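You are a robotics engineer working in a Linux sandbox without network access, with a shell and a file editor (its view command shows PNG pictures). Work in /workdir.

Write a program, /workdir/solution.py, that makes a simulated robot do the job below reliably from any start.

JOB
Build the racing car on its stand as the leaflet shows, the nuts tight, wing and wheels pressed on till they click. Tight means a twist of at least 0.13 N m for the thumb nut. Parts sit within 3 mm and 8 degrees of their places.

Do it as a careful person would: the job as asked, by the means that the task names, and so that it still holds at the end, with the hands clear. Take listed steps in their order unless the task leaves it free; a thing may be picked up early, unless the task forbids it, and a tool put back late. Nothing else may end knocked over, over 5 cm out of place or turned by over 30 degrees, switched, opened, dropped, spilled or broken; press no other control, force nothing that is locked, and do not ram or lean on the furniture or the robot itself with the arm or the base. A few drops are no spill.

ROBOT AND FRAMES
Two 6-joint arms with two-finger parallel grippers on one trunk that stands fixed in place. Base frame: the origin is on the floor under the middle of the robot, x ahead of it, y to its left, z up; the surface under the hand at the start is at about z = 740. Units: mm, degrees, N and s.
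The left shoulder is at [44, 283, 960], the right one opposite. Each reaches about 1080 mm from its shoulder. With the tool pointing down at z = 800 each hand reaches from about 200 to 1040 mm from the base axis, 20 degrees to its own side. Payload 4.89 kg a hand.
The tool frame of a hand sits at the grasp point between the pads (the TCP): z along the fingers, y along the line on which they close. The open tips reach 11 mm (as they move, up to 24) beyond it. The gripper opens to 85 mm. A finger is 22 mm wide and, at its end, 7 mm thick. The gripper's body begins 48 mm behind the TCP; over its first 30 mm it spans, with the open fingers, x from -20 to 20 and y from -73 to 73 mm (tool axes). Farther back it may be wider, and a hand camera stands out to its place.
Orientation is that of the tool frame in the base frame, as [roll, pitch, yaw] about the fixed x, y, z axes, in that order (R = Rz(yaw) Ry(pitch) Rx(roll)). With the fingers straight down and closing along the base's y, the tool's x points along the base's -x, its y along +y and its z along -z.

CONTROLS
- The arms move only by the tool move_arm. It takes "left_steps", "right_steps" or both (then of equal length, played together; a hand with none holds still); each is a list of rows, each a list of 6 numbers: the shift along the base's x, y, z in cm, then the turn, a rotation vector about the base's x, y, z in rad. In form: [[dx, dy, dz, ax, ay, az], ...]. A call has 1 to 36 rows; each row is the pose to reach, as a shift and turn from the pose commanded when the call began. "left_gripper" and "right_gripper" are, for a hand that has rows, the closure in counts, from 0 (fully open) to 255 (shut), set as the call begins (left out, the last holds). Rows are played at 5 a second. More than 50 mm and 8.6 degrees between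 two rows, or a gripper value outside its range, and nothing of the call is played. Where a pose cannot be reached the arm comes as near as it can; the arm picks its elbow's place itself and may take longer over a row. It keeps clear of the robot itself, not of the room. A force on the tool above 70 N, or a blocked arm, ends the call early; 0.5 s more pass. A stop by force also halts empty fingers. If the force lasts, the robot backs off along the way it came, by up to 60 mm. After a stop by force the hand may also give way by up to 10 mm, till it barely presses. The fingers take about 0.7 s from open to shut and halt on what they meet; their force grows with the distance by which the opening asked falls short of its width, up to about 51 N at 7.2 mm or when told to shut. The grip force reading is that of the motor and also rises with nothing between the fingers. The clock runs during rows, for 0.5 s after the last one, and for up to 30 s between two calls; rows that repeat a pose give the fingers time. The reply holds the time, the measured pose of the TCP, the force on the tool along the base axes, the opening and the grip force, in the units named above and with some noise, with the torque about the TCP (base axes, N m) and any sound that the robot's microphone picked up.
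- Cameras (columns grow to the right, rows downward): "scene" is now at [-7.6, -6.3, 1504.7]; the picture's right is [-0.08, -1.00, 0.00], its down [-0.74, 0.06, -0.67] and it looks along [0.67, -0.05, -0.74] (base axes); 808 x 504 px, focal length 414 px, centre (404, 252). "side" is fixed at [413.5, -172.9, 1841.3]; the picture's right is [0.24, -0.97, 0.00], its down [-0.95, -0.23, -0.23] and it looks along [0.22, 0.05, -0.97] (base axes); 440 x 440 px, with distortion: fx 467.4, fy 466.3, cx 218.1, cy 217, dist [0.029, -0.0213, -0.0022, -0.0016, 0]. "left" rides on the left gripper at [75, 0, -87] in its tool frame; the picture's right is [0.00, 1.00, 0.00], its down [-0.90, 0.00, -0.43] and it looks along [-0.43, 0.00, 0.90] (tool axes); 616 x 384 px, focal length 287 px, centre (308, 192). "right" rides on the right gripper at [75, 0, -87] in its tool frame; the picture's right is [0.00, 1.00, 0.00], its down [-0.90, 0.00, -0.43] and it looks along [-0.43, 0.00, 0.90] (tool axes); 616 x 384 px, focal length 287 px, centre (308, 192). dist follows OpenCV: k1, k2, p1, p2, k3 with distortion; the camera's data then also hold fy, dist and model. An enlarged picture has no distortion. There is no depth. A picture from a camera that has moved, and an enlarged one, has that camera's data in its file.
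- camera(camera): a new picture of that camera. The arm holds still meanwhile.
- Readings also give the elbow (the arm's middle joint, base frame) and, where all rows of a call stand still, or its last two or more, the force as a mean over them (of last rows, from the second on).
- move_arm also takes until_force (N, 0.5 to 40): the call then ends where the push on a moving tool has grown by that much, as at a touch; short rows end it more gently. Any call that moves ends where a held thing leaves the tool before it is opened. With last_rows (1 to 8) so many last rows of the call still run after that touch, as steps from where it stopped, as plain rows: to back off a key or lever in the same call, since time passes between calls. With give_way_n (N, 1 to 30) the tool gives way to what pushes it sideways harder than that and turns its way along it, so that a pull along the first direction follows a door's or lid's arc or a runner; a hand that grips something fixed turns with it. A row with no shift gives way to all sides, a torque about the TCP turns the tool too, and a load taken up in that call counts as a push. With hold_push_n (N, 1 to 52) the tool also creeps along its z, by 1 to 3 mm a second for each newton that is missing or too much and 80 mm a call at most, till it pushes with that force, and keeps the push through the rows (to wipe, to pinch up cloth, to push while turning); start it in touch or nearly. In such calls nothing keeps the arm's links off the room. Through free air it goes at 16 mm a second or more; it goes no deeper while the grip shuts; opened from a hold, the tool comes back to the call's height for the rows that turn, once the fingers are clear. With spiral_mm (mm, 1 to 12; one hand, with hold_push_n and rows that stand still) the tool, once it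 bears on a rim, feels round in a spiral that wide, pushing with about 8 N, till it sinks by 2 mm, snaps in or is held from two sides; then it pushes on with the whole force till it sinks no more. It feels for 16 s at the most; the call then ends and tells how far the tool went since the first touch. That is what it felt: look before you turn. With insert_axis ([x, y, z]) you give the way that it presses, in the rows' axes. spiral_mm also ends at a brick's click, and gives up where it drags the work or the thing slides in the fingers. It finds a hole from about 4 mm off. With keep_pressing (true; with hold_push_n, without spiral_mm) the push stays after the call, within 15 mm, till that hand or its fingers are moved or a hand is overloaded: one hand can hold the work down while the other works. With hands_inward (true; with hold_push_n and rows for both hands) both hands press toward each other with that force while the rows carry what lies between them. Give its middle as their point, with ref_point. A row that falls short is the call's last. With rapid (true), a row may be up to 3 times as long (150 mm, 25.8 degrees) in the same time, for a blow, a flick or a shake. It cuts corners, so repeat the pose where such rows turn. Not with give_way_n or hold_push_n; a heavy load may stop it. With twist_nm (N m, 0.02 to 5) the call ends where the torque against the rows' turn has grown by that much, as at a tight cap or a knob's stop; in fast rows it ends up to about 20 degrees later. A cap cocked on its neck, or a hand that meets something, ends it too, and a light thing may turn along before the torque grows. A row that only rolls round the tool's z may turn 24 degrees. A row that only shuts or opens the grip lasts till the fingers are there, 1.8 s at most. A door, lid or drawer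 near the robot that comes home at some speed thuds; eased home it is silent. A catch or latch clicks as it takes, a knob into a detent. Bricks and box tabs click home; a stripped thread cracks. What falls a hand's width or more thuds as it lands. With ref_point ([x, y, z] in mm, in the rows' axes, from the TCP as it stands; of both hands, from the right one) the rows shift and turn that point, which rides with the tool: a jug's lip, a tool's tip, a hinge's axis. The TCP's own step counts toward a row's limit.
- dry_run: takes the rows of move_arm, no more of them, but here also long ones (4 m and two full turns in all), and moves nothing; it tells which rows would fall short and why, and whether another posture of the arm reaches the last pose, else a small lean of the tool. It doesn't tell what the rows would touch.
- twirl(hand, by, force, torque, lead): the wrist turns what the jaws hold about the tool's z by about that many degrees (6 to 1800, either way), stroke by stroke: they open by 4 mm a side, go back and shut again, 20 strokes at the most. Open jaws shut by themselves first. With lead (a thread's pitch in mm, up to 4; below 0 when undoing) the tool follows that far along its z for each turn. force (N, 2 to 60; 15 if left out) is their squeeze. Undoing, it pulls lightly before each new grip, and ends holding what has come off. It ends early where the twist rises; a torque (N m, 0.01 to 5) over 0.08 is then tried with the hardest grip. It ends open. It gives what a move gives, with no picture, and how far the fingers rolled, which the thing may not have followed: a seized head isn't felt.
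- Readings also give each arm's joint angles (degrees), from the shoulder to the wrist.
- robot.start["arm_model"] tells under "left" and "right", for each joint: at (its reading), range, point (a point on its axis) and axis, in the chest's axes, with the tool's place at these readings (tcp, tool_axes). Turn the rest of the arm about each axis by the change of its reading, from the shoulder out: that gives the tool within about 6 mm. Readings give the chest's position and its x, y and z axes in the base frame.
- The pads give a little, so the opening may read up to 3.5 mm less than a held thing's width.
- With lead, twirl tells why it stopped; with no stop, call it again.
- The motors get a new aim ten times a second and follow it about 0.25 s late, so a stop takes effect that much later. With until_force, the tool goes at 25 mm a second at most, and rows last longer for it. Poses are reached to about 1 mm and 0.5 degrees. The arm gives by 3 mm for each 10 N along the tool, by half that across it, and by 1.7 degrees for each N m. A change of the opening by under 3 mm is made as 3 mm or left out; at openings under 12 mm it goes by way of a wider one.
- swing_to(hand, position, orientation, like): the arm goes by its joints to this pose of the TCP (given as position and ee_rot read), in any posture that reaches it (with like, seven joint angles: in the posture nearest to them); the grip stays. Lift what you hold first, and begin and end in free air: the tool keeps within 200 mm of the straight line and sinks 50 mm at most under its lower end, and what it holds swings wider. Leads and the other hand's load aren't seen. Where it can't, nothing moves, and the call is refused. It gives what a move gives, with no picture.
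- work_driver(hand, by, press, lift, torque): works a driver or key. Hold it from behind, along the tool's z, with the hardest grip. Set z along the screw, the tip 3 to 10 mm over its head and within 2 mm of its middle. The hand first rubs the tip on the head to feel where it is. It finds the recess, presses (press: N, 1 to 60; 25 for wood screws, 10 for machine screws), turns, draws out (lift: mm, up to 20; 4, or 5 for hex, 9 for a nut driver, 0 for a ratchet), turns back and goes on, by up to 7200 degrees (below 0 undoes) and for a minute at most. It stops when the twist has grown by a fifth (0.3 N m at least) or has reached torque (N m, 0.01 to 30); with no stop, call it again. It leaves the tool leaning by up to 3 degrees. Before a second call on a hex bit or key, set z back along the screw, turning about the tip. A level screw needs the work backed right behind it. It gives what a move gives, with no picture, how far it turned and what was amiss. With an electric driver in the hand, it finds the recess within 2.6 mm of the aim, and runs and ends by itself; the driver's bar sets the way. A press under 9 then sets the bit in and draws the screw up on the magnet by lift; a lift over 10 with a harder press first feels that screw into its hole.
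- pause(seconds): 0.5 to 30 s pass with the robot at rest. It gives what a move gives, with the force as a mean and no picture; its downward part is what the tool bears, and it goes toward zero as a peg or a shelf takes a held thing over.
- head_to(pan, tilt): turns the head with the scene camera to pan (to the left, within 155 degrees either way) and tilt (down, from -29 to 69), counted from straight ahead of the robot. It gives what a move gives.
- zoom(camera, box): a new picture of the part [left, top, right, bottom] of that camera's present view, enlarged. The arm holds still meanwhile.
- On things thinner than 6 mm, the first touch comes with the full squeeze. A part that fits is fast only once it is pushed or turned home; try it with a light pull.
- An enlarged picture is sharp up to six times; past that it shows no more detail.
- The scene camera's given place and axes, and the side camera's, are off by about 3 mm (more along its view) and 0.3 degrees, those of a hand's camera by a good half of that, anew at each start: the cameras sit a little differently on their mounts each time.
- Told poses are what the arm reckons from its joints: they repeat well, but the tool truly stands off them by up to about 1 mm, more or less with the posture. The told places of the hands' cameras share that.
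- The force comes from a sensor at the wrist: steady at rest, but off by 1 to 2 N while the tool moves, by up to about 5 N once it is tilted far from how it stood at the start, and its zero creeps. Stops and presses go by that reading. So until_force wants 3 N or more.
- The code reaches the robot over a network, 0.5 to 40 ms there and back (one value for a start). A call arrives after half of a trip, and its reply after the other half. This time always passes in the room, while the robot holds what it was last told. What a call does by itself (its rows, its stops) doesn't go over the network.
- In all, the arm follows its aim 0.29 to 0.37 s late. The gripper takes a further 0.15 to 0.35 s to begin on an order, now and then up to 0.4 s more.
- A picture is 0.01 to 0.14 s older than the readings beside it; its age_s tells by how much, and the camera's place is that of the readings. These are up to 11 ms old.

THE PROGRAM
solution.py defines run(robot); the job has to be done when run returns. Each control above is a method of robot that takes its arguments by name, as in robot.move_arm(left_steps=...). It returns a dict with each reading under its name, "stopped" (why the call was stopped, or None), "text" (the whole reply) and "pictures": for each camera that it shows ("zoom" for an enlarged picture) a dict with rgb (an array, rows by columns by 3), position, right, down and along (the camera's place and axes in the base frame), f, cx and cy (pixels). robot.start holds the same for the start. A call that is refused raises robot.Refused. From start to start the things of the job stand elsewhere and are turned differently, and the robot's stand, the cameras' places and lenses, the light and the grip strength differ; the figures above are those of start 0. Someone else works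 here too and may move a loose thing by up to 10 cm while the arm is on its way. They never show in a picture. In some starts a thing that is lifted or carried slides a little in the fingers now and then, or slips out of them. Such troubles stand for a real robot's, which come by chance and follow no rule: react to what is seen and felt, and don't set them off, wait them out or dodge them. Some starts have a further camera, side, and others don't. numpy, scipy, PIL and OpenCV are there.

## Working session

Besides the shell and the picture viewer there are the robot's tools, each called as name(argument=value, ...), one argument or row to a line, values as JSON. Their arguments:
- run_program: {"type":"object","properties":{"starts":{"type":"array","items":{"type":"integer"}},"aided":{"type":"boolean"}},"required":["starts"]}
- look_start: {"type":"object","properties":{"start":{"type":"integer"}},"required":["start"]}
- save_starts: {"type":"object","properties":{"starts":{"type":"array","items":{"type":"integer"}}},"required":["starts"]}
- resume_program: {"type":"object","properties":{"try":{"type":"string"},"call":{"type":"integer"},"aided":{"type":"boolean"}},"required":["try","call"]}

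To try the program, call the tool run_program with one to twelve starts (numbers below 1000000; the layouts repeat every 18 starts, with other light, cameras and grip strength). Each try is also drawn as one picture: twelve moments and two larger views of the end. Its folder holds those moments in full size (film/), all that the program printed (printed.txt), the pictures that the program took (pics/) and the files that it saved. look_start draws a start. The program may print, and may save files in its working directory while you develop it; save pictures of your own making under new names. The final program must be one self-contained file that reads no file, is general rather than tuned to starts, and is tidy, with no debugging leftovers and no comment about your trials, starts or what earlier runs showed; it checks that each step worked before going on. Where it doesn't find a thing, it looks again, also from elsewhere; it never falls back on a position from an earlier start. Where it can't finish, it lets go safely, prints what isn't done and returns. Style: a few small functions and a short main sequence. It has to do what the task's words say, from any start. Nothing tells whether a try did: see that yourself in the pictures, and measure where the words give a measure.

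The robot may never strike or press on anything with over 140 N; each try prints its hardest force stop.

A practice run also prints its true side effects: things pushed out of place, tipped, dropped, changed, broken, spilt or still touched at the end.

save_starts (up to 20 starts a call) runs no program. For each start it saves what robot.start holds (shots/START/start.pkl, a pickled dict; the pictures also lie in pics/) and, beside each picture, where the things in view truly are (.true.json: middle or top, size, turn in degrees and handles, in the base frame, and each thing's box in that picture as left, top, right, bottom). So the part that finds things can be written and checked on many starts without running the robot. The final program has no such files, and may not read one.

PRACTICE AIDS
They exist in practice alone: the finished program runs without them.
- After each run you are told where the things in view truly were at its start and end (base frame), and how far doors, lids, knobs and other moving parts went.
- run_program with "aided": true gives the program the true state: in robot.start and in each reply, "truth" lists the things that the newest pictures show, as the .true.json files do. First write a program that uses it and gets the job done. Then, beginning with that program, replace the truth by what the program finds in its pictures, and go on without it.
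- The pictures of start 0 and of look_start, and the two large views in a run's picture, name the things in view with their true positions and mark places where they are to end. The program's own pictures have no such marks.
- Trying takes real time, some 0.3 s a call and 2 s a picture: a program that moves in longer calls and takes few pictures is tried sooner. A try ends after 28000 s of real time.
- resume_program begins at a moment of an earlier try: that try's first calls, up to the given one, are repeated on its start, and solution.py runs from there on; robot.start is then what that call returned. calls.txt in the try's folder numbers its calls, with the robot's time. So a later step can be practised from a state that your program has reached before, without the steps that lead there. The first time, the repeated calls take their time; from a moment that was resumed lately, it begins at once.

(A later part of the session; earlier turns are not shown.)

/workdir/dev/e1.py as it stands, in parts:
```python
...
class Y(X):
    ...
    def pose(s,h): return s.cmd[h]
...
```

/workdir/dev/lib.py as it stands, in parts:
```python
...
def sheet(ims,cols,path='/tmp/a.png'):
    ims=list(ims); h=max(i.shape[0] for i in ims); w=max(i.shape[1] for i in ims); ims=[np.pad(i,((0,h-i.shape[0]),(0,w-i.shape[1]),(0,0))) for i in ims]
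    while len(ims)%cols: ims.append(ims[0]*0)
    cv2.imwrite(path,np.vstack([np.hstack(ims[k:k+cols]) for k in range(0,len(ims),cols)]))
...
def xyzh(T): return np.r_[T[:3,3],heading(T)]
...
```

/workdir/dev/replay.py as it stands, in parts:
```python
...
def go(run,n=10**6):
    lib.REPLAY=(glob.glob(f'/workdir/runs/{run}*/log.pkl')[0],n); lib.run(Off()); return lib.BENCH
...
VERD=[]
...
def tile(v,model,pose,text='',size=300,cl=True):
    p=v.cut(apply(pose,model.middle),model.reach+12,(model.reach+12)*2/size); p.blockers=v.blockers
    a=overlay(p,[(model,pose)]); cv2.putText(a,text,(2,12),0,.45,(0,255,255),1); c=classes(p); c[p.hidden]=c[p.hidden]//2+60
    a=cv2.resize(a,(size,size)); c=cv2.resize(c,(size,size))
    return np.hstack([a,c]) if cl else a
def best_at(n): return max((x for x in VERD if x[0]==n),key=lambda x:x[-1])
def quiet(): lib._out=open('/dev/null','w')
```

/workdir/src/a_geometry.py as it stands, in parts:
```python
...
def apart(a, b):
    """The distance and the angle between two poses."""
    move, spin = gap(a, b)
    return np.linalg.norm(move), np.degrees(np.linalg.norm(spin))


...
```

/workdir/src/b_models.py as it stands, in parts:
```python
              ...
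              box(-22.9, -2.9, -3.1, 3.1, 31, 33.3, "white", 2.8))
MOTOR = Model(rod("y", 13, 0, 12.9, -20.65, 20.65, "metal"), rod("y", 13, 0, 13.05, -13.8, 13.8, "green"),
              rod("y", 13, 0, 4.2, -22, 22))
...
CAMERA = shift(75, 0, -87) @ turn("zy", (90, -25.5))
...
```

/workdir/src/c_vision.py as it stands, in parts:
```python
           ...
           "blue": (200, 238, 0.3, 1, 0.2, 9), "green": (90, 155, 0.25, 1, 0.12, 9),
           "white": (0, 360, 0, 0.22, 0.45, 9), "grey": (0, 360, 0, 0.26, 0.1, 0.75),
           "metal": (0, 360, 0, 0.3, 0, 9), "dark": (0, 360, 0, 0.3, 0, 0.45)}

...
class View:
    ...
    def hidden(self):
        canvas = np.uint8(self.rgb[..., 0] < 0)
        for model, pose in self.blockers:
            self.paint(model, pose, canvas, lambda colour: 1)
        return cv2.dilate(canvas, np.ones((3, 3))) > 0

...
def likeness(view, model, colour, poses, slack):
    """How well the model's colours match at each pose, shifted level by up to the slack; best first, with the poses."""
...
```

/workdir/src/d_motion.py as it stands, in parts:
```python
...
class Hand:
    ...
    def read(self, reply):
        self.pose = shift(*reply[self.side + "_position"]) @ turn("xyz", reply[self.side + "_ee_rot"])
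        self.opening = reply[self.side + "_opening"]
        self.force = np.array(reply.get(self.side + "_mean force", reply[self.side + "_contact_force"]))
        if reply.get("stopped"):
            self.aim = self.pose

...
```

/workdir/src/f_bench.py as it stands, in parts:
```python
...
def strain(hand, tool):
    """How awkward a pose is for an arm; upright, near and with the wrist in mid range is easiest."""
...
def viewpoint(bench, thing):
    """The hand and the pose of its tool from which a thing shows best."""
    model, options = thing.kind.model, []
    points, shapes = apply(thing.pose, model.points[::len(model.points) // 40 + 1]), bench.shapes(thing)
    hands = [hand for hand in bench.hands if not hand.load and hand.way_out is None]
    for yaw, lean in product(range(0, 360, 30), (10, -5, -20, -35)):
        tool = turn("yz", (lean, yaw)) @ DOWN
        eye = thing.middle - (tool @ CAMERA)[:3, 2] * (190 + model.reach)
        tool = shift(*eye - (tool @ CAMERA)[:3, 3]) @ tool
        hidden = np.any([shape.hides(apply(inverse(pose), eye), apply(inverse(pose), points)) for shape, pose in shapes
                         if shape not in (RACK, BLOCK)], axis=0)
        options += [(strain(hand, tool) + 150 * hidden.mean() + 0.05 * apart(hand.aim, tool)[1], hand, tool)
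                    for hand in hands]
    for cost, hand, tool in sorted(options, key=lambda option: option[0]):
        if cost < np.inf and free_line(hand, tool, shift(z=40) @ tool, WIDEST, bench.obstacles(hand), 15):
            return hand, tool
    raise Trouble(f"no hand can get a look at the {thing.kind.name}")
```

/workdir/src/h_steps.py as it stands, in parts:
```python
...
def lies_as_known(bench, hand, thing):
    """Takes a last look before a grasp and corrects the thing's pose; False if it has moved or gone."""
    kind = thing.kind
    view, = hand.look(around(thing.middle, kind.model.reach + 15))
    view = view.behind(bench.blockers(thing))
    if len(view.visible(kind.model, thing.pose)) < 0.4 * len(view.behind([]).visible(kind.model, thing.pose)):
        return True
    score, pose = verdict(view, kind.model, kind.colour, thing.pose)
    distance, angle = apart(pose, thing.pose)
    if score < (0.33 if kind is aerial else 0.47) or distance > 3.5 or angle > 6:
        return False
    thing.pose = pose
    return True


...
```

```bash
cd /workdir && cat dev/wrap.py dev/replay.py dev/lib.py dev/build.py dev/t_plan.py dev/t2.py dev/mont.py; ls runs
```

```text
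# ================================================================ practice-only logging
import pickle as _pk, time as _tm, traceback as _tb, os as _os, sys as _sys
np.set_printoptions(suppress=True, linewidth=200, precision=2)
_TN = {'finned controller': controller, 'small receiver': receiver, 'steering servo': servo, 'car motor': motor, 'car battery': battery, 'battery strap': strap,
       'thumb nut': nut, 'aerial tube': aerial, 'rear wing': wing, 'front bumper': bumper, 'racing wheel': wheel, 'car chassis': chassis}
class _Spy:
    def __init__(s, robot, replay=()):
        s.r, s.log, s.replay, s.t, s.truth, s.Refused = robot, [], list(replay), 0, None, robot.Refused
        s.start = s.replay.pop(0)[2] if s.replay else robot.start
        s.log.append(('start', {}, s._pack(s.start)))
        if replay: s.start = s._unpack(s.start)
    def _pack(s, r):
        r = dict(r); r['pictures'] = {k: dict(p, rgb=p['rgb'] if isinstance(p['rgb'], bytes) else cv2.imencode('.png', p['rgb'], [16, 1])[1].tobytes()) for k, p in (r.get('pictures') or {}).items()}
        return r
    def _unpack(s, r):
        return dict(r, pictures={k: dict(p, rgb=cv2.imdecode(np.frombuffer(p['rgb'], np.uint8), 1)) for k, p in r['pictures'].items()})
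    def __getattr__(s, name):
        def call(**a):
            if s.replay:
                n, a0, r = s.replay.pop(0)
                if n != name: raise SystemExit(f'replay diverged at call {len(s.log)}: {n} vs {name}')
                s.log.append((n, a0, r)); r = s._unpack(r)
            else:
                r = getattr(s.r, name)(**a); s.log.append((name, a, s._pack(r if name in ('camera', 'zoom') else dict(r, pictures={}))))
            s.t = r.get('t', s.t)
            if name in ('camera', 'zoom'): s.truth = r.get('truth')
            odd = [l for l in r['text'].split('\n') if l and not l.startswith(('left', 'right', 'chest', 'head', 't:'))] if name not in ('camera', 'zoom') else []
            odd = [l[:110] for l in odd if 'changed by as much' not in l]
            if odd: _p('   !', name, odd)
            return r
        return call
_S = None
_out = None
def _p(*a): print(f'[{len(_S.log) - 1} {_S.t:.0f}s]', *a, flush=True, file=_out)
def _six(T): return np.r_[T[:3, 3], np.degrees(Rotation.from_matrix(T[:3, :3]).as_rotvec())]
def _xyh(T): return np.r_[T[:3, 3], heading(T)].round(1)
def _true(kind, point):
    c = [t for t in _S.truth or [] if _TN.get(t['name']) is kind]
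    if not c: return ''
    t = min(c, key=lambda t: np.linalg.norm(t['centre'] - point)); return f"true-est {(t['centre'] - point).round(1)} yaw {t.get('yaw')} tilt {t.get('tilt')}"
def _hook(name, after=None, before=None):
    f = globals()[name]
    def g(*a, **k):
        t0 = _tm.process_time(); b = before(*a, **k) if before else None
        r = f(*a, **k)
        if after: after(r, b, _tm.process_time() - t0, *a, **k)
        return r
    globals()[name] = g
_last = {}
def _keep(n): return lambda r, *a, **k: _last.__setitem__(n, r)
_hook('verdict', _keep('verdict')); _hook('recognise', _keep('recognise')); _hook('measure', _keep('measure'))
_lean = lambda T: round(np.degrees(np.arccos(min(1, -T[2, 2]))))
_hook('find_car', lambda r, b, t, bench: _p('car', _xyh(bench.stand), 'leaflet y', (inverse(bench.stand) @ bench.fixtures[1][1])[1, 3].round(), [_six(inverse(CAMERA) @ h.mount) for h in bench.hands]))
_hook('spot', lambda r, b, t, bench, views, kind, rests: _p('spot', kind.name, [_xyh(x.pose).round().tolist() for x in bench.loose[b:]], f'{t:.1f}s'), lambda bench, *a: len(bench.loose))
_hook('confirm', lambda r, b, t, bench, hand, thing, rests: _p('confirm', thing.kind.name, hand.side, r, f"{_last['recognise'][0]:.2f}", _xyh(thing.pose), 'moved', np.round(apart(b, thing.pose), 1), _true(thing.kind, thing.middle)), lambda bench, hand, thing, rests: thing.pose)
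_hook('lies_as_known', lambda r, b, t, bench, hand, thing: _p('last look', thing.kind.name, r, f"{_last['verdict'][0]:.2f}", np.round(apart(b, _last['verdict'][1]), 1), _true(thing.kind, thing.middle)), lambda bench, hand, thing: thing.pose)
_hook('plan_grasp', lambda r, b, t, bench, thing, goals, hands, seated=False: _p('plan', thing.kind.name, 'seat' if seated else 'aside', r and (r.hand.side, _lean(r.tool), _lean(r.goal @ r.hold), apply(r.hold, (0, 0, tip(r.width))).round(1), _xyh(r.goal).round()), f'{t:.1f}s'))
_hook('pick', lambda r, b, t, bench, thing, grasp: _p('picked', thing.kind.name, grasp.hand.opening))
_hook('sight_load', lambda r, b, t, hand, views: _p('  hold', f'{r:.2f}', _six(inverse(shift(z=tip(hand.width) - 5)) @ inverse(hand.hold) @ b @ shift(z=tip(hand.width) - 5))), lambda hand, views: hand.hold)
_hook('sight_car', lambda r, b, t, bench, hand, *f: _p('  car', hand.side, _six(inverse(bench.stand) @ bench.car.pose)))
_hook('check_seat', lambda r, b, t, bench, hand, kind, seat: _p('SEAT', kind.name, *((f'{r[0]:.2f}', _six(r[1])) if isinstance(r, tuple) else (r, f"{_last['verdict'][0]:.2f}", _six(inverse(bench.car.pose @ seat) @ _last['verdict'][1]))), _true(kind, apply(bench.car.pose @ seat, kind.model.middle))))
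_feel = Hand.feel
def _feel2(h, goal, force, step):
    r = _feel(h, goal, force, step)
    if r or step < 2: _p('  feel', r, 'goal-pose', gap(h.pose, goal)[0], 'F', h.force)
    return r
Hand.feel = _feel2
_play = play
def play(robot, paths, *a, **k):
    r = _play(robot, paths, *a, **k)
    if len(paths) > 1: _p('  sq', *[f'{h.side[0]} {h.pose[:3, 3]} F{h.force - h.idle_force}' for h in paths])
    return r
_hook('recover', None, lambda bench: _p('RECOVER', _sys.exc_info()[1], [f.name for f in _tb.extract_tb(_sys.exc_info()[2]) if f.name != 'g'][1:]))
_run = run
REPLAY = None
def run(robot):
    global _S, _out
    if not type(robot).__name__ == 'Off': _out = open('log.txt', 'w')
    _S = _Spy(robot, _pk.load(open(REPLAY[0], 'rb'))[:REPLAY[1] + 1] if REPLAY else ())
    t0 = _tm.time()
    try: _run(_S)
    except BaseException: _p(_tb.format_exc()); print(_tb.format_exc()[-400:])
    finally:
        _p('END real', round(_tm.time() - t0), 'cpu', round(_tm.process_time()))
        if not type(robot).__name__ == 'Off': _pk.dump(_S.log, open('log.pkl', 'wb'))
"""replay.py RUN [NCALLS]: runs the present sources on the recorded replies; import and use go(run, n) for the state"""
from lib import *
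import lib, glob
exec(compile(open('/workdir/dev/wrap.py').read(),'wrap.py','exec'),vars(lib))
class Off:
    offline=True; Refused=KeyError
    def __getattr__(s,n): raise SystemExit('end of the record')
_B=lib.Bench.__init__
def _init(s,r): _B(s,r); lib.BENCH=s
lib.Bench.__init__=_init
def go(run,n=10**6):
    lib.REPLAY=(glob.glob(f'/workdir/runs/{run}*/log.pkl')[0],n); lib.run(Off()); return lib.BENCH
if __name__=='__main__': go(sys.argv[1],int(sys.argv[2]) if sys.argv[2:] else 10**6)
VERD=[]
_v=lib.verdict
def _vv(view,model,colour,pose,*a):
    r=_v(view,model,colour,pose,*a); VERD.append((len(lib._S.log)-1,view,model,colour,r[1],r[0])); return r
lib.verdict=_vv
def tile(v,model,pose,text='',size=300,cl=True):
    p=v.cut(apply(pose,model.middle),model.reach+12,(model.reach+12)*2/size); p.blockers=v.blockers
    a=overlay(p,[(model,pose)]); cv2.putText(a,text,(2,12),0,.45,(0,255,255),1); c=classes(p); c[p.hidden]=c[p.hidden]//2+60
    a=cv2.resize(a,(size,size)); c=cv2.resize(c,(size,size))
    return np.hstack([a,c]) if cl else a
def best_at(n): return max((x for x in VERD if x[0]==n),key=lambda x:x[-1])
def quiet(): lib._out=open('/dev/null','w')
"""loads src files (letters) into this namespace + helpers for logged pictures"""
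import glob as _g, os as _o, pickle, sys, time
for _f in sorted(_g.glob('/workdir/src/?_*.py')): exec(compile(open(_f).read(),_f,'exec'))
np.set_printoptions(suppress=True,linewidth=170,precision=2)
def log(s): return pickle.load(open(sorted(_g.glob(f'/workdir/runs/0[01][019]_start{s}/log.pkl'))[-1],'rb'))
def overlay(view,things,gamma=.7,scale=1):
    im=np.ascontiguousarray((np.clip(view.rgb/255.,0,1)**gamma*255).astype(np.uint8)[...,::-1])
    if scale!=1: im=cv2.resize(im,None,fx=scale,fy=scale,interpolation=cv2.INTER_CUBIC if scale>1 else cv2.INTER_AREA)
    for model,pose in things:
        for u,v in (view.pixels(view.local(pose,view.visible(model,pose,3000)[:,:3]))+.5)*scale-.5: cv2.circle(im,(int(u*16),int(v*16)),9,(0,255,0),-1,cv2.LINE_AA,4)
    return im
def sheet(ims,cols,path='/tmp/a.png'):
    ims=list(ims); h=max(i.shape[0] for i in ims); w=max(i.shape[1] for i in ims); ims=[np.pad(i,((0,h-i.shape[0]),(0,w-i.shape[1]),(0,0))) for i in ims]
    while len(ims)%cols: ims.append(ims[0]*0)
    cv2.imwrite(path,np.vstack([np.hstack(ims[k:k+cols]) for k in range(0,len(ims),cols)]))
def six(T): return np.r_[T[:3,3],np.degrees(Rotation.from_matrix(T[:3,:3]).as_rotvec())]
def xyzh(T): return np.r_[T[:3,3],heading(T)]
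PAL=dict(wood=(90,130,160),yellow=(0,255,255),orange=(0,128,255),red=(0,0,255),pink=(200,100,255),purple=(200,0,140),blue=(255,60,0),green=(0,200,0),white=(255,255,255),grey=(130,130,130),dark=(0,0,0))
def classes(view):
    im=np.zeros((*view.rgb.shape[:2],3),np.uint8); im[:]=(200,200,0)
    for k,c in PAL.items(): im[coloured(view.rgb,k)]=c
    return im
TR={'finned controller':(CONTROLLER,'red',180,90,0),'small receiver':(RECEIVER,'yellow',360,90,0),'steering servo':(SERVO,'purple',360,90,3),'car motor':(MOTOR,'green',180,90,0),'car battery':(BATTERY,'blue',180,90,0),'battery strap':(STRAP,'orange',180,90,0),'thumb nut':(NUT,'yellow',10,0,0),'aerial tube':(AERIAL,'pink',10,0,0),'rear wing':(WING,'white',360,90,-6),'front bumper':(BUMPER,'grey',180,90,0),'racing wheel':(WHEEL,'dark',360,180,0)}
def truths(L):
    T=[]
    for p in L:
        for t in p['truth'] or []:
            if t['name'] in TR and not any(n==t['name'] and np.linalg.norm(P[:2,3]-t['centre'][:2])<15 for n,P in T):
                _,_,_,dy,dx=TR[t['name']]; z={'racing wheel':776,'aerial tube':748}.get(t['name'],740)
                T.append((t['name'],shift(*t['centre'][:2],z)@turn('z',t['yaw']+dy)@shift(dx)))
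    return T
"""build.py [extra files]: concatenates src/*.py (or the named letters) into solution.py"""
import sys, glob
letters = sys.argv[1] if len(sys.argv) > 1 else 'abcdefgh'
files = [f for f in sorted(glob.glob('/workdir/src/?_*.py')) if f.split('/')[-1][0] in letters] + sys.argv[2:]
open('/workdir/solution.py', 'w').write(''.join(open(f).read() for f in files))
print(files)
from lib import *
class R:
    start=pickle.load(open('../shots/0/start.pkl','rb'))
K=dict(zip(TR,(controller,receiver,servo,motor,battery,strap,nut,aerial,wing,bumper,wheel)))
cal=pickle.load(open('cal2.pkl','rb'))
def bench_of(s):
    b=Bench(R); L=log(s); C=cal[s,'left'][0]; C=shift(round((C[0,3]-17)/50)*50+17,round((C[1,3]-10)/50)*50+10,740)
    v=b.head.view(L[0],np.eye(4)); t=L[0]; v.pose=shift(*t['position']); v.pose[:3,:3]=np.c_[t['right'],t['down'],t['along']]
    lf=likeness(v,LEAFLET,'white',[C],150)[0][1]
    b.stand=C; b.car=Thing(chassis,C,True); b.fixtures=[(STAND,C),(LEAFLET,C@shift(y=lf[1,3]-C[1,3]))]
    b.loose=[Thing(K[n],P,True) for n,P in truths(L)]
    return b
if __name__=='__main__':
  for s in map(int,sys.argv[1:]):
    b=bench_of(s); out=[]; t0=time.time()
    for kind,seats in STEPS:
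        for seat in seats:
            hands=b.hands if kind is not wheel else [b.hands[int(seat[1,3]<0)]]
            T=[t for t in b.loose if t.kind is kind]; G=[(t,plan_grasp(b,t,[b.car.pose@seat],hands,True)) for t in T]
            ok=[(strain(g.hand,g.tool),i) for i,(t,g) in enumerate(G) if g]
            if ok:
                t,g=G[min(ok)[1]]; lean=lambda T:round(np.degrees(np.arccos(min(1,-T[2,2]))))
                a,c=lean(g.tool),lean(g.goal@g.hold)
                if a or c: out.append(f'{kind.name}:{g.hand.side[0]}{a}/{c}')
            elif T:
                t=T[0]; g=plan_grasp(b,t,[shift(b.stand[0,3]-dx,b.stand[1,3]-20,740)@turn('z',y)@kind.rests[bool(kind.holder)][0] for y in(0,90,180,-90) for dx in(240,300)],b.hands)
                out.append(f'**{kind.name}:'+(f'move{g.hand.side[0]}{round(np.degrees(np.arccos(min(1,-g.tool[2,2]))))}' if g else 'BURIED'))
            else: continue
            b.loose.remove(t); b.fixtures+=t.holder(); b.fitted.append((kind,seat))
    print(s,b.stand[:2,3],' '.join(out),round(time.time()-t0),flush=True)
from t_plan import *
import lib
def why(hand,tool,w,obs,m,carried=None):
    j=posture(hand.sign,tool)
    if j is None: return 'ik'
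    mv=[('grip',gripper(round(w)),tool),('bulk',BULK,tool)]+([('load',carried[0],tool@inverse(carried[1]))] if carried else [])
    nm={id(v):k for k,v in vars(lib).items() if isinstance(v,Model)}; r=[]
    if j[0][:,2].min()<815: r.append('lowwrist')
    for n,M,P in mv:
        if n!='load' and apply(P,M.corners)[:,2].min()<741.5: r.append(n+'-table')
        for O,Q in obs:
            if collide(M,P,O,Q,m):
                pts=apply(inverse(Q)@P,M.points); d=O.distance(pts); p2=O.points; d2=M.distance(apply(inverse(P)@Q,p2))
                r.append((n,nm.get(id(O)),*(np.round([*pts[d.argmin()],d.min()],1).tolist() if d.min()<d2.min() else np.round([*p2[d2.argmin()],d2.min()],1).tolist())))
    for O,Q in obs:
        if O.reach>55 and O.distance(apply(inverse(Q),j[0])).min()<62: r.append(('arm',nm.get(id(O))))
    return r
if __name__=='__main__':
    b=bench_of(3); h=b.hands[1]; b.fitted=[(k,s[0]) for k,s in STEPS[:10]]; b.loose=[]
    for hold,w,c in bumper.holds:
        if hold[2,2]<-.999 and hold[1,3]<0: print(c,why(h,outward(bumper,b.car.pose@shift(-128,0,43),12)@hold,w+5,b.shapes(),1.5))
    seat=b.car.pose@STEPS[-2][1][0]
    for hold,w,c in wheel.holds:
        if c==0 and hold[2,2]<-.6 and hold[1,0]<0: print(hold[:3,2],why(h,outward(wheel,seat,6)@hold,w+5,b.shapes(),1.5),why(h,outward(wheel,seat,0)@hold,w+5,b.shapes(),1.5))
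    for s,k in((11,strap),(6,motor),(5,bumper),(15,bumper),(4,wing),(12,receiver)):
        b=bench_of(s); t=[t for t in b.loose if t.kind is k][0]; print(s,k.name,xyzh(inverse(b.stand)@t.pose),xyzh(inverse(b.stand)@b.fixtures[1][1]))
        h=b.hands[int(t.pose[1,3]<b.stand[1,3])]; n=0
        R=[(strain(h,t.pose@hold)+c,why(h,t.pose@hold,w+10,b.shapes(t),2)) for hold,w,c in k.holds if strain(h,t.pose@hold)<999]
        for r in sorted(R,key=lambda r:(len(r[1]),r[0]))[:3]: print('   ',round(r[0]),r[1])
import sys, cv2, numpy as np
# usage: mont.py out cols [r] files...
out,cols=sys.argv[1],int(sys.argv[2]); fs=sys.argv[3:]
rot=fs[0]=='r'
if rot: fs=fs[1:]
ims=[cv2.imread(f) for f in fs]
h=max(i.shape[0] for i in ims); w=max(i.shape[1] for i in ims)
o=[]
for f,i in zip(fs,ims):
    if rot: i=i[::-1,::-1]
    c=np.zeros((h,w,3),np.uint8); c[:i.shape[0],:i.shape[1]]=i
    cv2.putText(c,f.split('/')[-1][:-4],(3,14),0,0.45,(0,255,255),1); o.append(c)
while len(o)%cols: o.append(o[0]*0)
cv2.imwrite(out,np.vstack([np.hstack(o[k:k+cols]) for k in range(0,len(o),cols)]))
002_start0
003_start11
004_start11
005_start11
006_start11
007_start11
008_start11
009_start0
009_start1
010_start2
010_start3
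010_start4
010_start5
010_start6
010_start7
010_start8
010_start9
011_start10
011_start11
011_start12
011_start13
011_start14
011_start15
011_start16
011_start17
012_start3
```

```bash
cd /workdir && python3 - <<'E'
import re
def sub(f,a,b,n=1):
    s=open(f).read(); assert s.count(a)>=1,(f,a); open(f,'w').write(s.replace(a,b) if n==0 else s.replace(a,b,n))
sub('src/b_models.py','12.9, -20.65, 20.65, "metal")','12.9, -20.65, 20.65)')
sub('src/c_vision.py','''"grey": (0, 360, 0, 0.26, 0.1, 0.75),
           "metal": (0, 360, 0, 0.3, 0, 9), "dark"''','''"grey": (0, 360, 0, 0.26, 0.1, 0.75),
           "dark"''')
sub('src/f_bench.py','''        options += [(strain(hand, tool) + 150 * hidden.mean() + 0.05 * apart(hand.aim, tool)[1], hand, tool)
                    for hand in hands]''','''        # Only a slanting look at one of a wheel's faces tells which way round it stands.
        edge_on = max(0, 0.45 - abs((tool @ CAMERA)[:3, 2] @ thing.pose[:3, 1])) if thing.kind is wheel else 0
        options += [(strain(hand, tool) + 150 * (hidden.mean() + edge_on) + 0.05 * apart(hand.aim, tool)[1], hand, tool)
                    for hand in hands]''')
sub('src/h_steps.py','if score < (0.33 if kind is aerial else 0.47)','if score < (0.33 if kind in (aerial, chassis) else 0.47)')
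E
cat > dev/sub.py <<'E'
def sub(f,a,b):
    f=f if '/' in f else __import__('glob').glob(f'/workdir/src/{f}_*.py')[0]
    s=open(f).read(); assert s.count(a)==1,(f,s.count(a),a); open(f,'w').write(s.replace(a,b))
E
python3 dev/build.py abcdefgh dev/wrap.py
```

```text
['/workdir/src/a_geometry.py', '/workdir/src/b_models.py', '/workdir/src/c_vision.py', '/workdir/src/d_motion.py', '/workdir/src/e_parts.py', '/workdir/src/f_bench.py', '/workdir/src/g_finding.py', '/workdir/src/h_steps.py', 'dev/wrap.py']
```

run_program(
  starts=[3],
  aided=true,
)

```text
start 3: the program ran to its end; ended at 683 s after 430 calls; force stops 0; side effects: none; picture: runs/013_start3/film.png
truly, at the start (base frame, mm): car battery middle [406.0, 239.0, 751.0], turned -55.0 degrees; finned controller middle [432.0, -115.0, 751.0], turned 6.0 degrees; small receiver middle [406.0, -175.0, 749.0], turned -49.0 degrees; steering servo middle [513.0, -191.0, 757.0], turned 45.0 degrees; car motor middle [835.0, -271.0, 753.0], turned 161.0 degrees; battery strap middle [570.0, 78.0, 747.0], turned 80.0 degrees; front bumper middle [676.0, -146.0, 748.0], turned -119.0 degrees; aerial tube middle [563.0, -297.0, 808.0], turned -114.0 degrees; racing wheel middle [518.0, 214.0, 776.0], turned 2.0 degrees; racing wheel middle [521.0, 146.0, 776.0], turned -178.0 degrees; racing wheel middle [602.0, 217.0, 776.0], turned 2.0 degrees; racing wheel middle [605.0, 149.0, 776.0], turned -178.0 degrees; thumb nut middle [462.0, 60.0, 746.0], turned 9.0 degrees; thumb nut middle [585.0, -196.0, 746.0], turned 23.0 degrees; rear wing middle [715.0, -273.0, 750.0], turned -61.0 degrees; wheel board middle [561.0, 181.0, 746.0], turned -88.0 degrees
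truly, at the end (base frame, mm): car battery middle [406.0, 239.0, 751.0], turned -55.0 degrees; finned controller middle [645.0, -66.0, 795.0], turned -90.0 degrees; small receiver middle [605.0, -65.0, 793.0], turned -90.0 degrees; steering servo middle [528.0, -127.0, 748.0], turned -73.0 degrees; car motor middle [835.0, -271.0, 753.0], turned 161.0 degrees; battery strap middle [337.0, -42.0, 747.0], turned 180.0 degrees; front bumper middle [398.0, 40.0, 748.0], turned -90.0 degrees; aerial tube middle [563.0, -297.0, 808.0], turned -114.0 degrees; racing wheel middle [518.0, 214.0, 776.0], turned 2.0 degrees; racing wheel middle [521.0, 146.0, 776.0], turned -178.0 degrees; racing wheel middle [602.0, 217.0, 776.0], turned 2.0 degrees; racing wheel middle [605.0, 149.0, 776.0], turned -178.0 degrees; thumb nut middle [456.0, -100.0, 746.0], turned 38.0 degrees; thumb nut middle [436.0, -40.0, 746.0], turned 44.0 degrees; rear wing middle [715.0, -273.0, 750.0], turned -61.0 degrees; brown mailer right front ear middle [448.0, 599.0, 741.0], turned to -0.0 degrees (shut 90.0, open 0.0)
truly, parts that move: brown mailer right front ear turns from 90 (shut) to 0 (open) degrees: -0 at the start, -0 to -0 on the way, -0 at the end
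The servo slipped out of the fingers.
The thumb nut is no longer where it was.
The thumb nut is no longer where it was.
The servo cannot be got at.
The servo cannot be got at.
Stopped because the servo cannot be got at. Not fitted: servo, motor, battery, strap, thumb nut, thumb nut, aerial, wing, bumper, wheel, wheel.
```

```bash
cd /workdir && cut -c1-220 runs/013_start3/log.txt
```

```text
[32 43s] car [617.8 -39.2 740.8  -0.1] leaflet y 103.0 [array([ 1.64,  0.37, -1.6 , -0.03, -0.  ,  0.03]), array([ 0.1 ,  0.14,  0.1 ,  0.03, -0.06, -0.03])]
[37 47s] spot wheel [[523.0, 146.0, 776.0, 2.0], [608.0, 149.0, 776.0, 3.0], [606.0, 218.0, 776.0, -177.0], [521.0, 214.0, 776.0, -177.0]] 5.5s
[37 47s] spot battery [[417.0, 246.0, 740.0, 35.0]] 1.4s
[37 47s] spot strap [[573.0, 78.0, 740.0, 170.0]] 0.4s
[37 47s] spot wing [[711.0, -275.0, 740.0, 29.0]] 4.4s
[37 47s] spot servo [[513.0, -189.0, 740.0, 135.0]] 0.5s
[37 47s] spot motor [] 0.4s
[37 47s] spot controller [[434.0, -115.0, 740.0, 95.0]] 0.8s
[37 47s] spot aerial [[564.0, -296.0, 748.0, 0.0]] 0.2s
[37 47s] spot receiver [[408.0, -174.0, 740.0, 41.0]] 1.8s
[37 47s] spot thumb nut [[587.0, -195.0, 740.0, 10.0], [464.0, 60.0, 740.0, 10.0]] 0.3s
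[37 47s] spot bumper [[679.0, -146.0, 740.0, 150.0]] 2.2s
[40 68s] confirm aerial right True 0.46 [ 563.8 -296.9  748.     1.2] moved [1.1 0.7] true-est [-0.8 -0.1  0. ] yaw -114.0 tilt 0
[43 71s] confirm wing right True 0.74 [ 710.3 -276.   740.    29.2] moved [1.5 0.1] true-est [-0.5  0.1 -0.1] yaw -61.0 tilt 0
[46 74s] confirm thumb nut right True 0.68 [ 586.  -195.7  740.     8.9] moved [0.9 1. ] true-est [-1.  -0.3 -0.4] yaw 23.0 tilt 0
[49 77s] confirm servo right True 0.65 [ 512.5 -188.9  740.   134.8] moved [0.7 0.3] true-est [-1.6  0.1  0.4] yaw 45.0 tilt 0
[52 80s] confirm receiver right True 0.70 [ 407.7 -174.3  740.    40.9] moved [0.6 0.1] true-est [-1.7 -0.7 -0.2] yaw -49.0 tilt 0
[55 83s] confirm bumper right True 0.83 [ 677.  -146.   740.   150.8] moved [1.7 0.2] true-est [-1.  -0.  -0.2] yaw -119.0 tilt 0
[58 87s] confirm controller right True 0.72 [ 433.2 -114.5  740.    95.9] moved [0.7 0.5] true-est [-1.2 -0.5 -0.4] yaw 6.0 tilt 0
[62 95s] confirm thumb nut left True 0.72 [463.   60.5 740.    0.3] moved [0.9 9.8] true-est [-1.  -0.5 -0.4] yaw 9.0 tilt 0
[65 97s] confirm strap left True 0.66 [571.8  78.3 740.  170.3] moved [1.4 0.2] true-est [-1.8 -0.3 -0.3] yaw 80.0 tilt 0
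[68 101s] confirm wheel left True 0.63 [521.4 145.9 776.    1.5] moved [1.9 1. ] true-est [-0.4  0.1  0. ] yaw -178.0 tilt 90
[71 104s] confirm wheel left True 0.65 [605.4 148.7 776.    1.8] moved [2.6 0.9] true-est [-0.4  0.3  0. ] yaw -178.0 tilt 90
[74 107s] confirm wheel left True 0.62 [ 518.9  214.   776.  -179.6] moved [2.3 2.7] true-est [-0.9  0.   0. ] yaw 2.0 tilt 90
[77 110s] confirm wheel left True 0.61 [ 603.2  216.3  776.  -177.9] moved [2.8 1.1] true-est [-1.2  0.7  0. ] yaw 2.0 tilt 90
[80 113s] confirm battery left True 0.79 [406.3 238.5 740.   34.7] moved [13.1  0. ] true-est [-0.3  0.5  0. ] yaw -55.0 tilt 0
[84 120s] spot motor [] 0.1s
[88 128s] spot motor [] 0.0s
[92 135s] spot motor [] 0.1s
[96 143s] spot motor [] 0.0s
[98 146s] plan chassis aside ('right', 0, 0, array([-12. ,  -3.5,  44.5]), array([358.,  41., 700.,  90.])) 0.3s
[101 152s] last look chassis True 0.41 [0.4 0. ] true-est [-0.4 -0.4  0.2] yaw -90.0 tilt 0
[105 160s] picked chassis 19.9
[108 165s]   hold 0.55 [ 0.07 -0.02 -0.41  0.02 -0.04  0.  ]
[110 168s]   feel True goal-pose [-0.74 -0.02 -2.39] F [ 0.5 -0.7 -3. ]
[117 176s] spot motor [] 0.4s
[118 176s] plan bumper aside ('right', 0, 0, array([0., 0., 3.]), array([ 438., -239.,  740.,  -90.])) 0.3s
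[121 182s] last look bumper True 0.81 [0.4 0.1] true-est [-0.7 -0.4 -0.2] yaw -119.0 tilt 0
[125 189s] picked bumper 19.9
[128 194s]   hold 0.68 [-0.08  0.03  0.7   0.06 -0.88  0.08]
[130 197s]   feel False goal-pose [-0.29 -0.65 -1.17] F [ 0.4 -1.3  1.8]
[132 200s] plan chassis seat ('right', 0, 0, array([-12. ,  -3.5,  44.5]), array([618., -39., 741.,  -0.])) 0.0s
[135 206s] last look chassis True 0.43 [0.9 0.2] true-est [-0.6 -1.7  1. ] yaw 0.0 tilt 0
[139 214s] picked chassis 19.9
[143 219s]   hold 0.54 [ 1.    0.   -0.69  0.11  0.19  0.14]
[143 219s]   car right [-259.27   80.07  -40.77    0.     -0.     89.81]
[145 222s]   feel True goal-pose [ 0.31  0.67 -1.2 ] F [ 0.7 -1.3 -2.4]
[149 227s]   car right [-0.31 -0.51  0.3  -0.11  0.   -0.11]
[149 227s] plan controller seat ('right', 0, 0, array([0., 0., 7.]), array([645., -65., 784.,  -0.])) 0.3s
[152 232s] last look controller True 0.56 [0.6 0.1] true-est [-0.8 -1.  -0.4] yaw 6.0 tilt 0
[156 240s] picked controller 25.9
[160 246s]   hold 0.54 [ 0.12  0.1   0.11  0.18 -1.84  0.05]
[160 246s]   car right [ 0.03 -0.5  -0.13 -0.11 -0.01 -0.01]
[162 250s]   feel False goal-pose [-0.51  0.34 -1.19] F [-0.4 -0.9  2.1]
[167 254s]   car right [-0.3  -0.54  0.16 -0.12 -0.03 -0.06]
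[167 254s] SEAT controller 0.30 [ 1.02  0.1  -0.08  0.56 -2.19 -0.73] true-est [-0.4 -1.3 -0.4] yaw -90.0 tilt 0
[167 254s] plan receiver seat ('right', 0, 0, array([0., 0., 9.]), array([605., -65., 784.,  -0.])) 0.2s
[170 258s] last look receiver True 0.72 [0.4 0.1] true-est [-1.7 -1.2 -0.2] yaw -49.0 tilt 0
[174 266s] picked receiver 22.1
[178 270s]   hold 0.50 [ 0.96 -0.1  -1.08  0.38 -0.09  0.04]
[178 270s]   car right [-0.14 -0.69  0.09 -0.1  -0.01 -0.09]
[180 273s]   feel True goal-pose [ 0.24 -0.46 -6.83] F [ 0.4 -0.1 -0.2]
[184 275s]   hold 0.52 [ 0.11 -0.04 -0.14  0.31  0.08  0.02]
[184 275s]   car right [-0.22 -0.79  0.13 -0.09  0.   -0.06]
[186 279s]   feel False goal-pose [ 0.37 -0.24 -1.63] F [ 0.1 -0.3  2.7]
[191 284s]   car right [-0.3  -0.78  0.03 -0.07  0.01 -0.05]
[191 284s] SEAT receiver 0.41 [-1.88  0.19  2.58  0.18  1.83 -0.26] true-est [-0.4 -0.1 -0.1] yaw -90.0 tilt 0
[191 284s] plan servo seat ('right', 0, 0, array([ 0.,  0., 10.]), array([561., -65., 784.,  -0.])) 0.2s
[194 288s] last look servo True 0.76 [0.4 0.2] true-est [-1.2  0.2  0.4] yaw 45.0 tilt 0
[198 296s] picked servo 16.1
[199 300s]    ! move_arm ['heard: thud', 'stopped in row 18 (right hand): the held thing left the tool; the commanded pose is now the measured one']
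[199 300s] RECOVER the servo slipped out of the fingers ['fit', 'insert', 'travel', 'follow', 'check_load']
[204 303s] spot servo [[538.0, -141.0, 748.0, -139.0]] 5.2s
[204 303s] spot motor [] 1.5s
[207 314s] confirm servo right True 0.60 [ 537.3 -141.   747.9 -138.5] moved [1.  0.2] true-est [-0.5 -0.5  0.1] yaw -73.0 tilt 90
[207 314s] plan servo seat None 0.0s
[209 318s] plan servo aside None 0.4s
[210 318s] plan thumb nut aside ('right', 0, 0, array([0. , 0. , 3.5]), array([438., -39., 740.,  30.])) 0.4s
[213 324s] last look thumb nut True 0.65 [0.1 0.6] true-est [-0.9 -0.3 -0.5] yaw 23.0 tilt 0
[217 332s] picked thumb nut 18.0
[220 336s]   hold 0.60 [-0.51 -0.05  0.83  0.02 -0.59 -0.  ]
[222 339s]   feel True goal-pose [ 0.49  0.08 -0.8 ] F [ 0.3 -1.1  0.4]
[224 343s] plan servo seat None 0.0s
[226 347s] plan servo aside None 0.4s
[227 347s] plan thumb nut aside ('right', 0, 0, array([0. , 0. , 3.5]), array([458., -99., 740.,  30.])) 0.3s
[230 353s] last look thumb nut False 0.35 [1.4 1.3] true-est [-1.8 -0.8 -0.5] yaw 44.0 tilt 0
[230 353s] RECOVER the thumb nut is no longer where it was ['fit', 'fetch', '<genexpr>', 'set_aside', 'pick']
[233 356s] confirm thumb nut right False 0.00 [437.8 -39.2 740.   30. ] moved [0. 0.] true-est [-1.8 -0.8 -0.5] yaw 44.0 tilt 0
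[233 356s] plan servo seat None 0.0s
[235 359s] plan servo aside None 0.4s
[236 359s] plan bumper aside ('right', 0, 0, array([  0. , -36.5,   3. ]), array([ 418.,  -79.,  740., -135.])) 0.1s
[239 364s] last look bumper True 0.84 [0.2 0.1] true-est [-1.8 -0.  -0.2] yaw -180.0 tilt 0
[243 372s] picked bumper 19.9
[246 376s]   hold 0.59 [-0.84 -0.19  0.26 -0.03 -0.92 -0.34]
[248 380s]   feel True goal-pose [ 0.54  0.43 -1.6 ] F [ 1.1 -1.5 -0.2]
[250 383s] plan servo seat None 0.0s
[252 387s] plan servo aside None 0.4s
[253 387s] plan bumper aside ('right', 0, 0, array([0., 0., 3.]), array([398.,  41., 740.,   0.])) 0.1s
[256 392s] last look bumper True 0.81 [0.8 0.4] true-est [-1.   0.  -0.2] yaw 135.0 tilt 0
[260 400s] picked bumper 19.9
[263 406s]   hold 0.72 [-0.19 -0.1   0.74 -0.1  -0.55  0.1 ]
[265 410s]   feel False goal-pose [-0.96 -0.5  -1.33] F [ 1.1 -0.2  1.5]
[267 413s] plan servo seat None 0.0s
[269 417s] plan servo aside None 0.4s
[270 417s] plan thumb nut aside ('left', 0, 0, array([0. , 0. , 3.5]), array([458., -99., 740.,   0.])) 0.4s
[273 423s] last look thumb nut True 0.66 [0.6 0.4] true-est [-0.5 -0.1 -0.5] yaw 9.0 tilt 0
[277 431s] picked thumb nut 18.4
[280 435s]   hold 0.79 [-0.46 -0.04  0.39 -0.   -0.22  0.  ]
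[282 438s]   feel False goal-pose [-0.01  0.64 -0.75] F [-0.8  0.   1.8]
[284 441s] plan servo seat None 0.0s
[286 446s] plan servo aside None 0.4s
[287 446s] plan thumb nut aside ('right', 0, 0, array([0. , 0. , 3.5]), array([398., -59., 740.,  30.])) 0.3s
[290 452s] last look thumb nut False 0.39 [0.7 0.8] true-est [-1.8 -0.8 -0.5] yaw 38.0 tilt 0
[290 452s] RECOVER the thumb nut is no longer where it was ['fit', 'fetch', '<genexpr>', 'set_aside', 'pick']
[293 454s] confirm thumb nut right False 0.00 [457.8 -99.2 740.    0. ] moved [0. 0.] true-est [-1.8 -0.8 -0.5] yaw 38.0 tilt 0
[293 454s] plan servo seat None 0.0s
[295 458s] plan servo aside None 0.4s
[296 458s] plan strap aside ('left', 0, 0, array([0. , 0. , 5.5]), array([ 418., -119.,  740.,  -45.])) 0.2s
[299 464s] last look strap True 0.78 [0.9 0.1] true-est [-1.   0.1 -0.3] yaw 80.0 tilt 0
[303 472s] picked strap 12.0
[306 476s]   hold 0.70 [ 0.12 -0.01 -0.07  0.1  -0.57  0.08]
[308 480s]   feel True goal-pose [-0.02 -0.24 -2.27] F [-0.7  0.4  1.5]
[310 483s] plan servo seat None 0.0s
[312 487s] plan servo aside None 0.4s
[313 487s] plan strap aside ('right', 0, 0, array([0. , 0. , 5.5]), array([ 378., -159.,  740.,  135.])) 0.0s
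[316 493s] last look strap True 0.63 [0.6 0.5] true-est [-1.3 -0.  -0.2] yaw 45.0 tilt 0
[320 500s] picked strap 12.0
[323 504s]   hold 0.65 [-0.06 -0.02 -0.11 -0.2  -0.17  0.1 ]
[325 507s]   feel True goal-pose [ 0.23  0.26 -1.41] F [ 0.9 -0.2  0.2]
[327 511s] plan servo seat None 0.0s
[329 514s] plan servo aside None 0.4s
[330 514s] plan strap aside ('right', 0, 0, array([0. , 0. , 5.5]), array([338., -59., 740., 180.])) 0.0s
[333 519s] last look strap True 0.70 [0.4 0. ] true-est [-1.6  0.5 -0.3] yaw 45.0 tilt 0
[337 527s] picked strap 12.0
[340 531s]   hold 0.72 [ 0.36  0.01 -0.1  -0.17 -0.78  0.08]
[342 534s]   feel True goal-pose [-0.6  -0.26 -2.01] F [ 1.2 -1.4  0.5]
[344 538s] plan servo seat None 0.0s
[346 542s] plan servo aside None 0.4s
[347 542s] plan strap aside ('right', 0, 0, array([0. , 0. , 5.5]), array([ 458., -159.,  740.,  -45.])) 0.0s
[350 547s] last look strap True 0.74 [0.8 0.3] true-est [-1.2 -0.5 -0.2] yaw 90.0 tilt 0
[354 555s] picked strap 12.0
[357 559s]   hold 0.62 [-0.59 -0.02  0.61 -0.17 -0.44  0.08]
[359 563s]   feel True goal-pose [ 0.22  0.26 -1.38] F [ 1.5 -1.1 -0.2]
[361 566s] RECOVER the servo cannot be got at ['fit', 'fetch']
[361 566s] plan servo seat None 0.0s
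[363 570s] plan servo aside None 0.5s
[364 570s] plan strap aside ('right', 0, 0, array([0. , 0. , 5.5]), array([358., -99., 740., -90.])) 0.0s
[367 575s] last look strap True 0.66 [0.4 0. ] true-est [-1.5  0.4 -0.2] yaw 45.0 tilt 0
[371 583s] picked strap 12.0
[374 589s]   hold 0.63 [ 0.49 -0.02  0.24 -0.15 -0.59  0.02]
[376 593s]   feel True goal-pose [ 0.01 -0.51 -1.76] F [ 0.5 -0.6  0.6]
[378 596s] plan servo seat None 0.0s
[380 600s] plan servo aside None 0.4s
[381 600s] plan strap aside ('right', 0, 0, array([0. , 0. , 5.5]), array([ 458., -199.,  740.,   90.])) 0.0s
[384 605s] last look strap True 0.58 [0.5 0. ] true-est [-0.3 -1.8 -0.2] yaw 180.0 tilt 0
[388 613s] picked strap 12.0
[391 617s]   hold 0.65 [-0.65  0.02 -0.02 -0.12 -1.    0.  ]
[393 620s]   feel True goal-pose [-0.85 -0.21 -1.72] F [-0.3 -0.3  0.7]
[395 624s] plan servo seat None 0.0s
[397 628s] plan servo aside None 0.5s
[398 628s] plan strap aside ('right', 0, 0, array([0. , 0. , 5.5]), array([ 398., -119.,  740.,   90.])) 0.0s
[401 633s] last look strap True 0.59 [1.  0.3] true-est [-0.7 -0.8 -0.2] yaw 180.0 tilt 0
[405 641s] picked strap 12.0
[408 645s]   hold 0.62 [-0.37  0.02  0.28 -0.13 -0.88  0.06]
[410 648s]   feel True goal-pose [ 0.55 -0.77 -2.52] F [ 0.8 -1.2  0.8]
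[412 651s] plan servo seat None 0.0s
[414 655s] plan servo aside None 0.5s
[415 655s] plan strap aside ('right', 0, 0, array([0. , 0. , 5.5]), array([338., -39., 740.,  90.])) 0.0s
[418 661s] last look strap True 0.56 [0.3 0.2] true-est [-0.5 -0.8 -0.3] yaw -180.0 tilt 0
[422 669s] picked strap 12.0
[425 672s]   hold 0.67 [-0.68 -0.01 -0.11 -0.12 -0.26  0.02]
[427 676s]   feel True goal-pose [ 0.02  1.1  -1.6 ] F [ 0.9 -1.2  0.8]
[429 679s] RECOVER the servo cannot be got at ['fit', 'fetch']
[430 683s] END real 535 cpu 52
```

View /workdir/runs/013_start3/film.png

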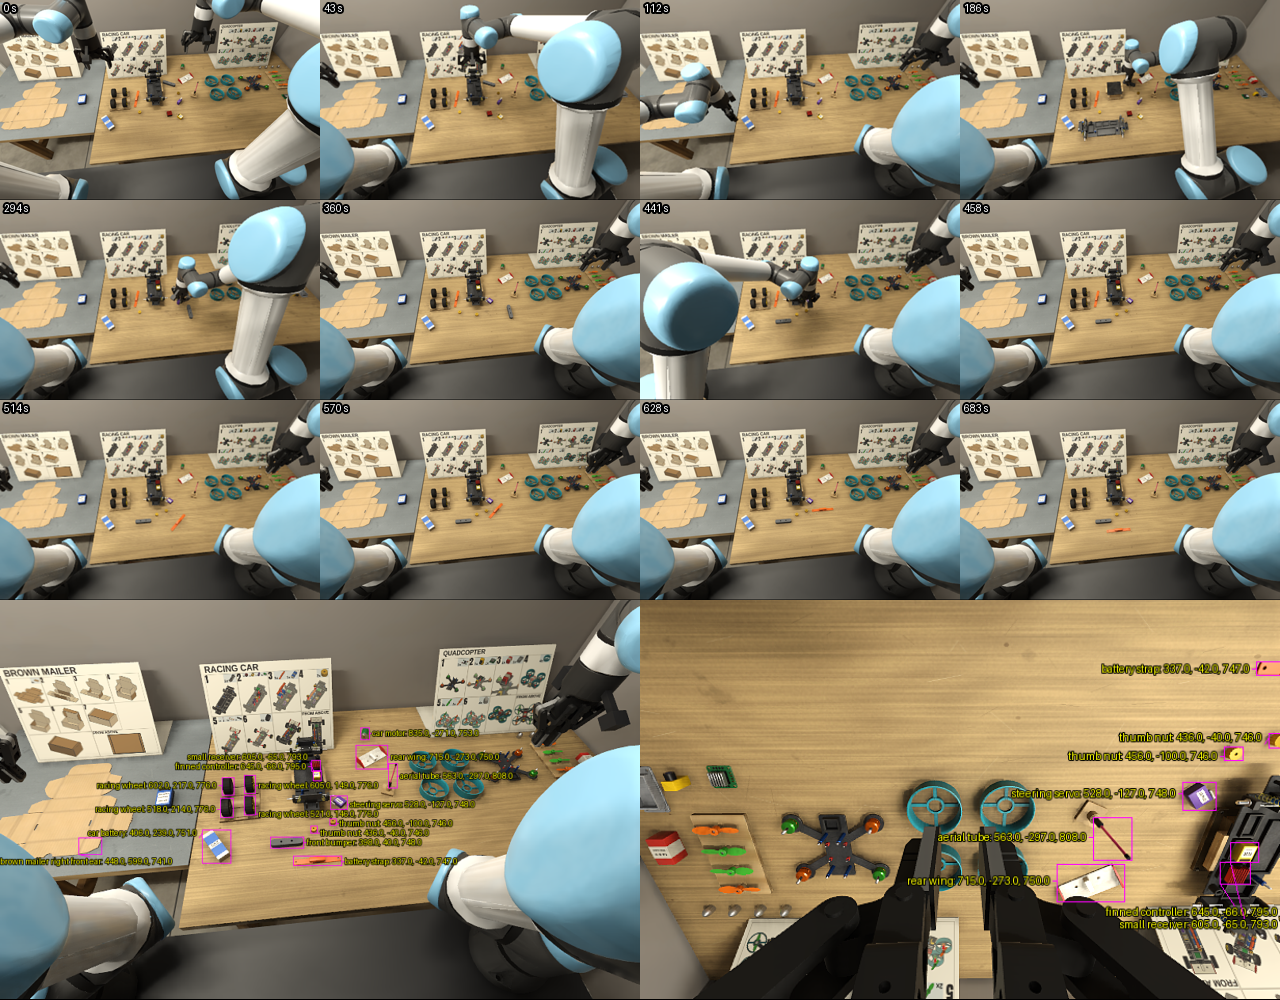

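```bash
cd /workdir/dev && cat > t4.py <<'E'
from replay import *
import lib
quiet(); b=go('013',234)
ims=[]
for x in VERD:
    if x[2] is lib.MOTOR: print(x[0],x[-1],xyzh(x[4]))
M=[x for x in VERD if x[2] is lib.MOTOR and np.linalg.norm(x[4][:2,3]-(835,-271))<30]
for x in M[:2]+[best_at(230),best_at(213),best_at(167),best_at(191)]:
    print(x[0],likeness(x[1],x[2],x[3],[x[4]],0)[0][0],x[-1])
    ims.append(tile(x[1],x[2],x[4],f'{x[0]} {x[-1]:.2f}'))
sheet(ims,2)
E
OMP_NUM_THREADS=1 python3 t4.py
```

```text
The servo slipped out of the fingers.
The thumb nut is no longer where it was.
 File "wrap.py", line 26, in call
    r = getattr(s.r, name)(**a); s.log.append((name, a, s._pack(r if name in ('camera', 'zoom') else dict(r, pictures={}))))
        ~~~~~~~^^^^^^^^^^^
  File "/workdir/dev/replay.py", line 7, in __getattr__
    def __getattr__(s,n): raise SystemExit('end of the record')
                          ^^^^^^^^^^^^^^^^^^^^^^^^^^^^^^^^^^^^^
SystemExit: end of the record

37 0.3803174055351457 [ 850.78 -273.2   740.05  163.38]
37 0.338947191951758 [ 850.93 -269.87  740.05    1.79]
84 0.3428777784736129 [ 844.94 -274.04  740.05    1.15]
84 0.3588961444786268 [ 843.75 -273.71  740.05  171.96]
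117 0.373119669537711 [ 852.26 -274.    740.05  161.87]
117 0.338345646094579 [ 850.6  -270.23  740.05    0.64]
204 0.37610164100847854 [ 851.07 -273.15  740.05  163.49]
204 0.3394096230418023 [ 850.68 -269.91  740.05    0.81]
204 0.3114511771971681 [ 834.24 -261.71  762.     40.61]
204 0.30995486999229654 [ 832.85 -280.1   762.    130.81]
204 0.37708679779884446 [ 863.53 -276.92  753.05 -108.78]
204 0.3745252546645591 [ 838.61 -269.52  753.05 -108.48]
204 0.372626997844465 [ 851.1  -273.12  766.05  163.76]
204 0.34258502544058983 [ 850.67 -270.01  766.05    0.75]
37 0.5595523715019226 0.3803174055351457
37 0.4918612837791443 0.338947191951758
230 0.320508748292923 0.35108989965163956
213 0.7527579665184021 0.649238494393026
167 0.0899999588727951 0.3025680382800395
191 0.08999998867511749 0.40629453399461835
```

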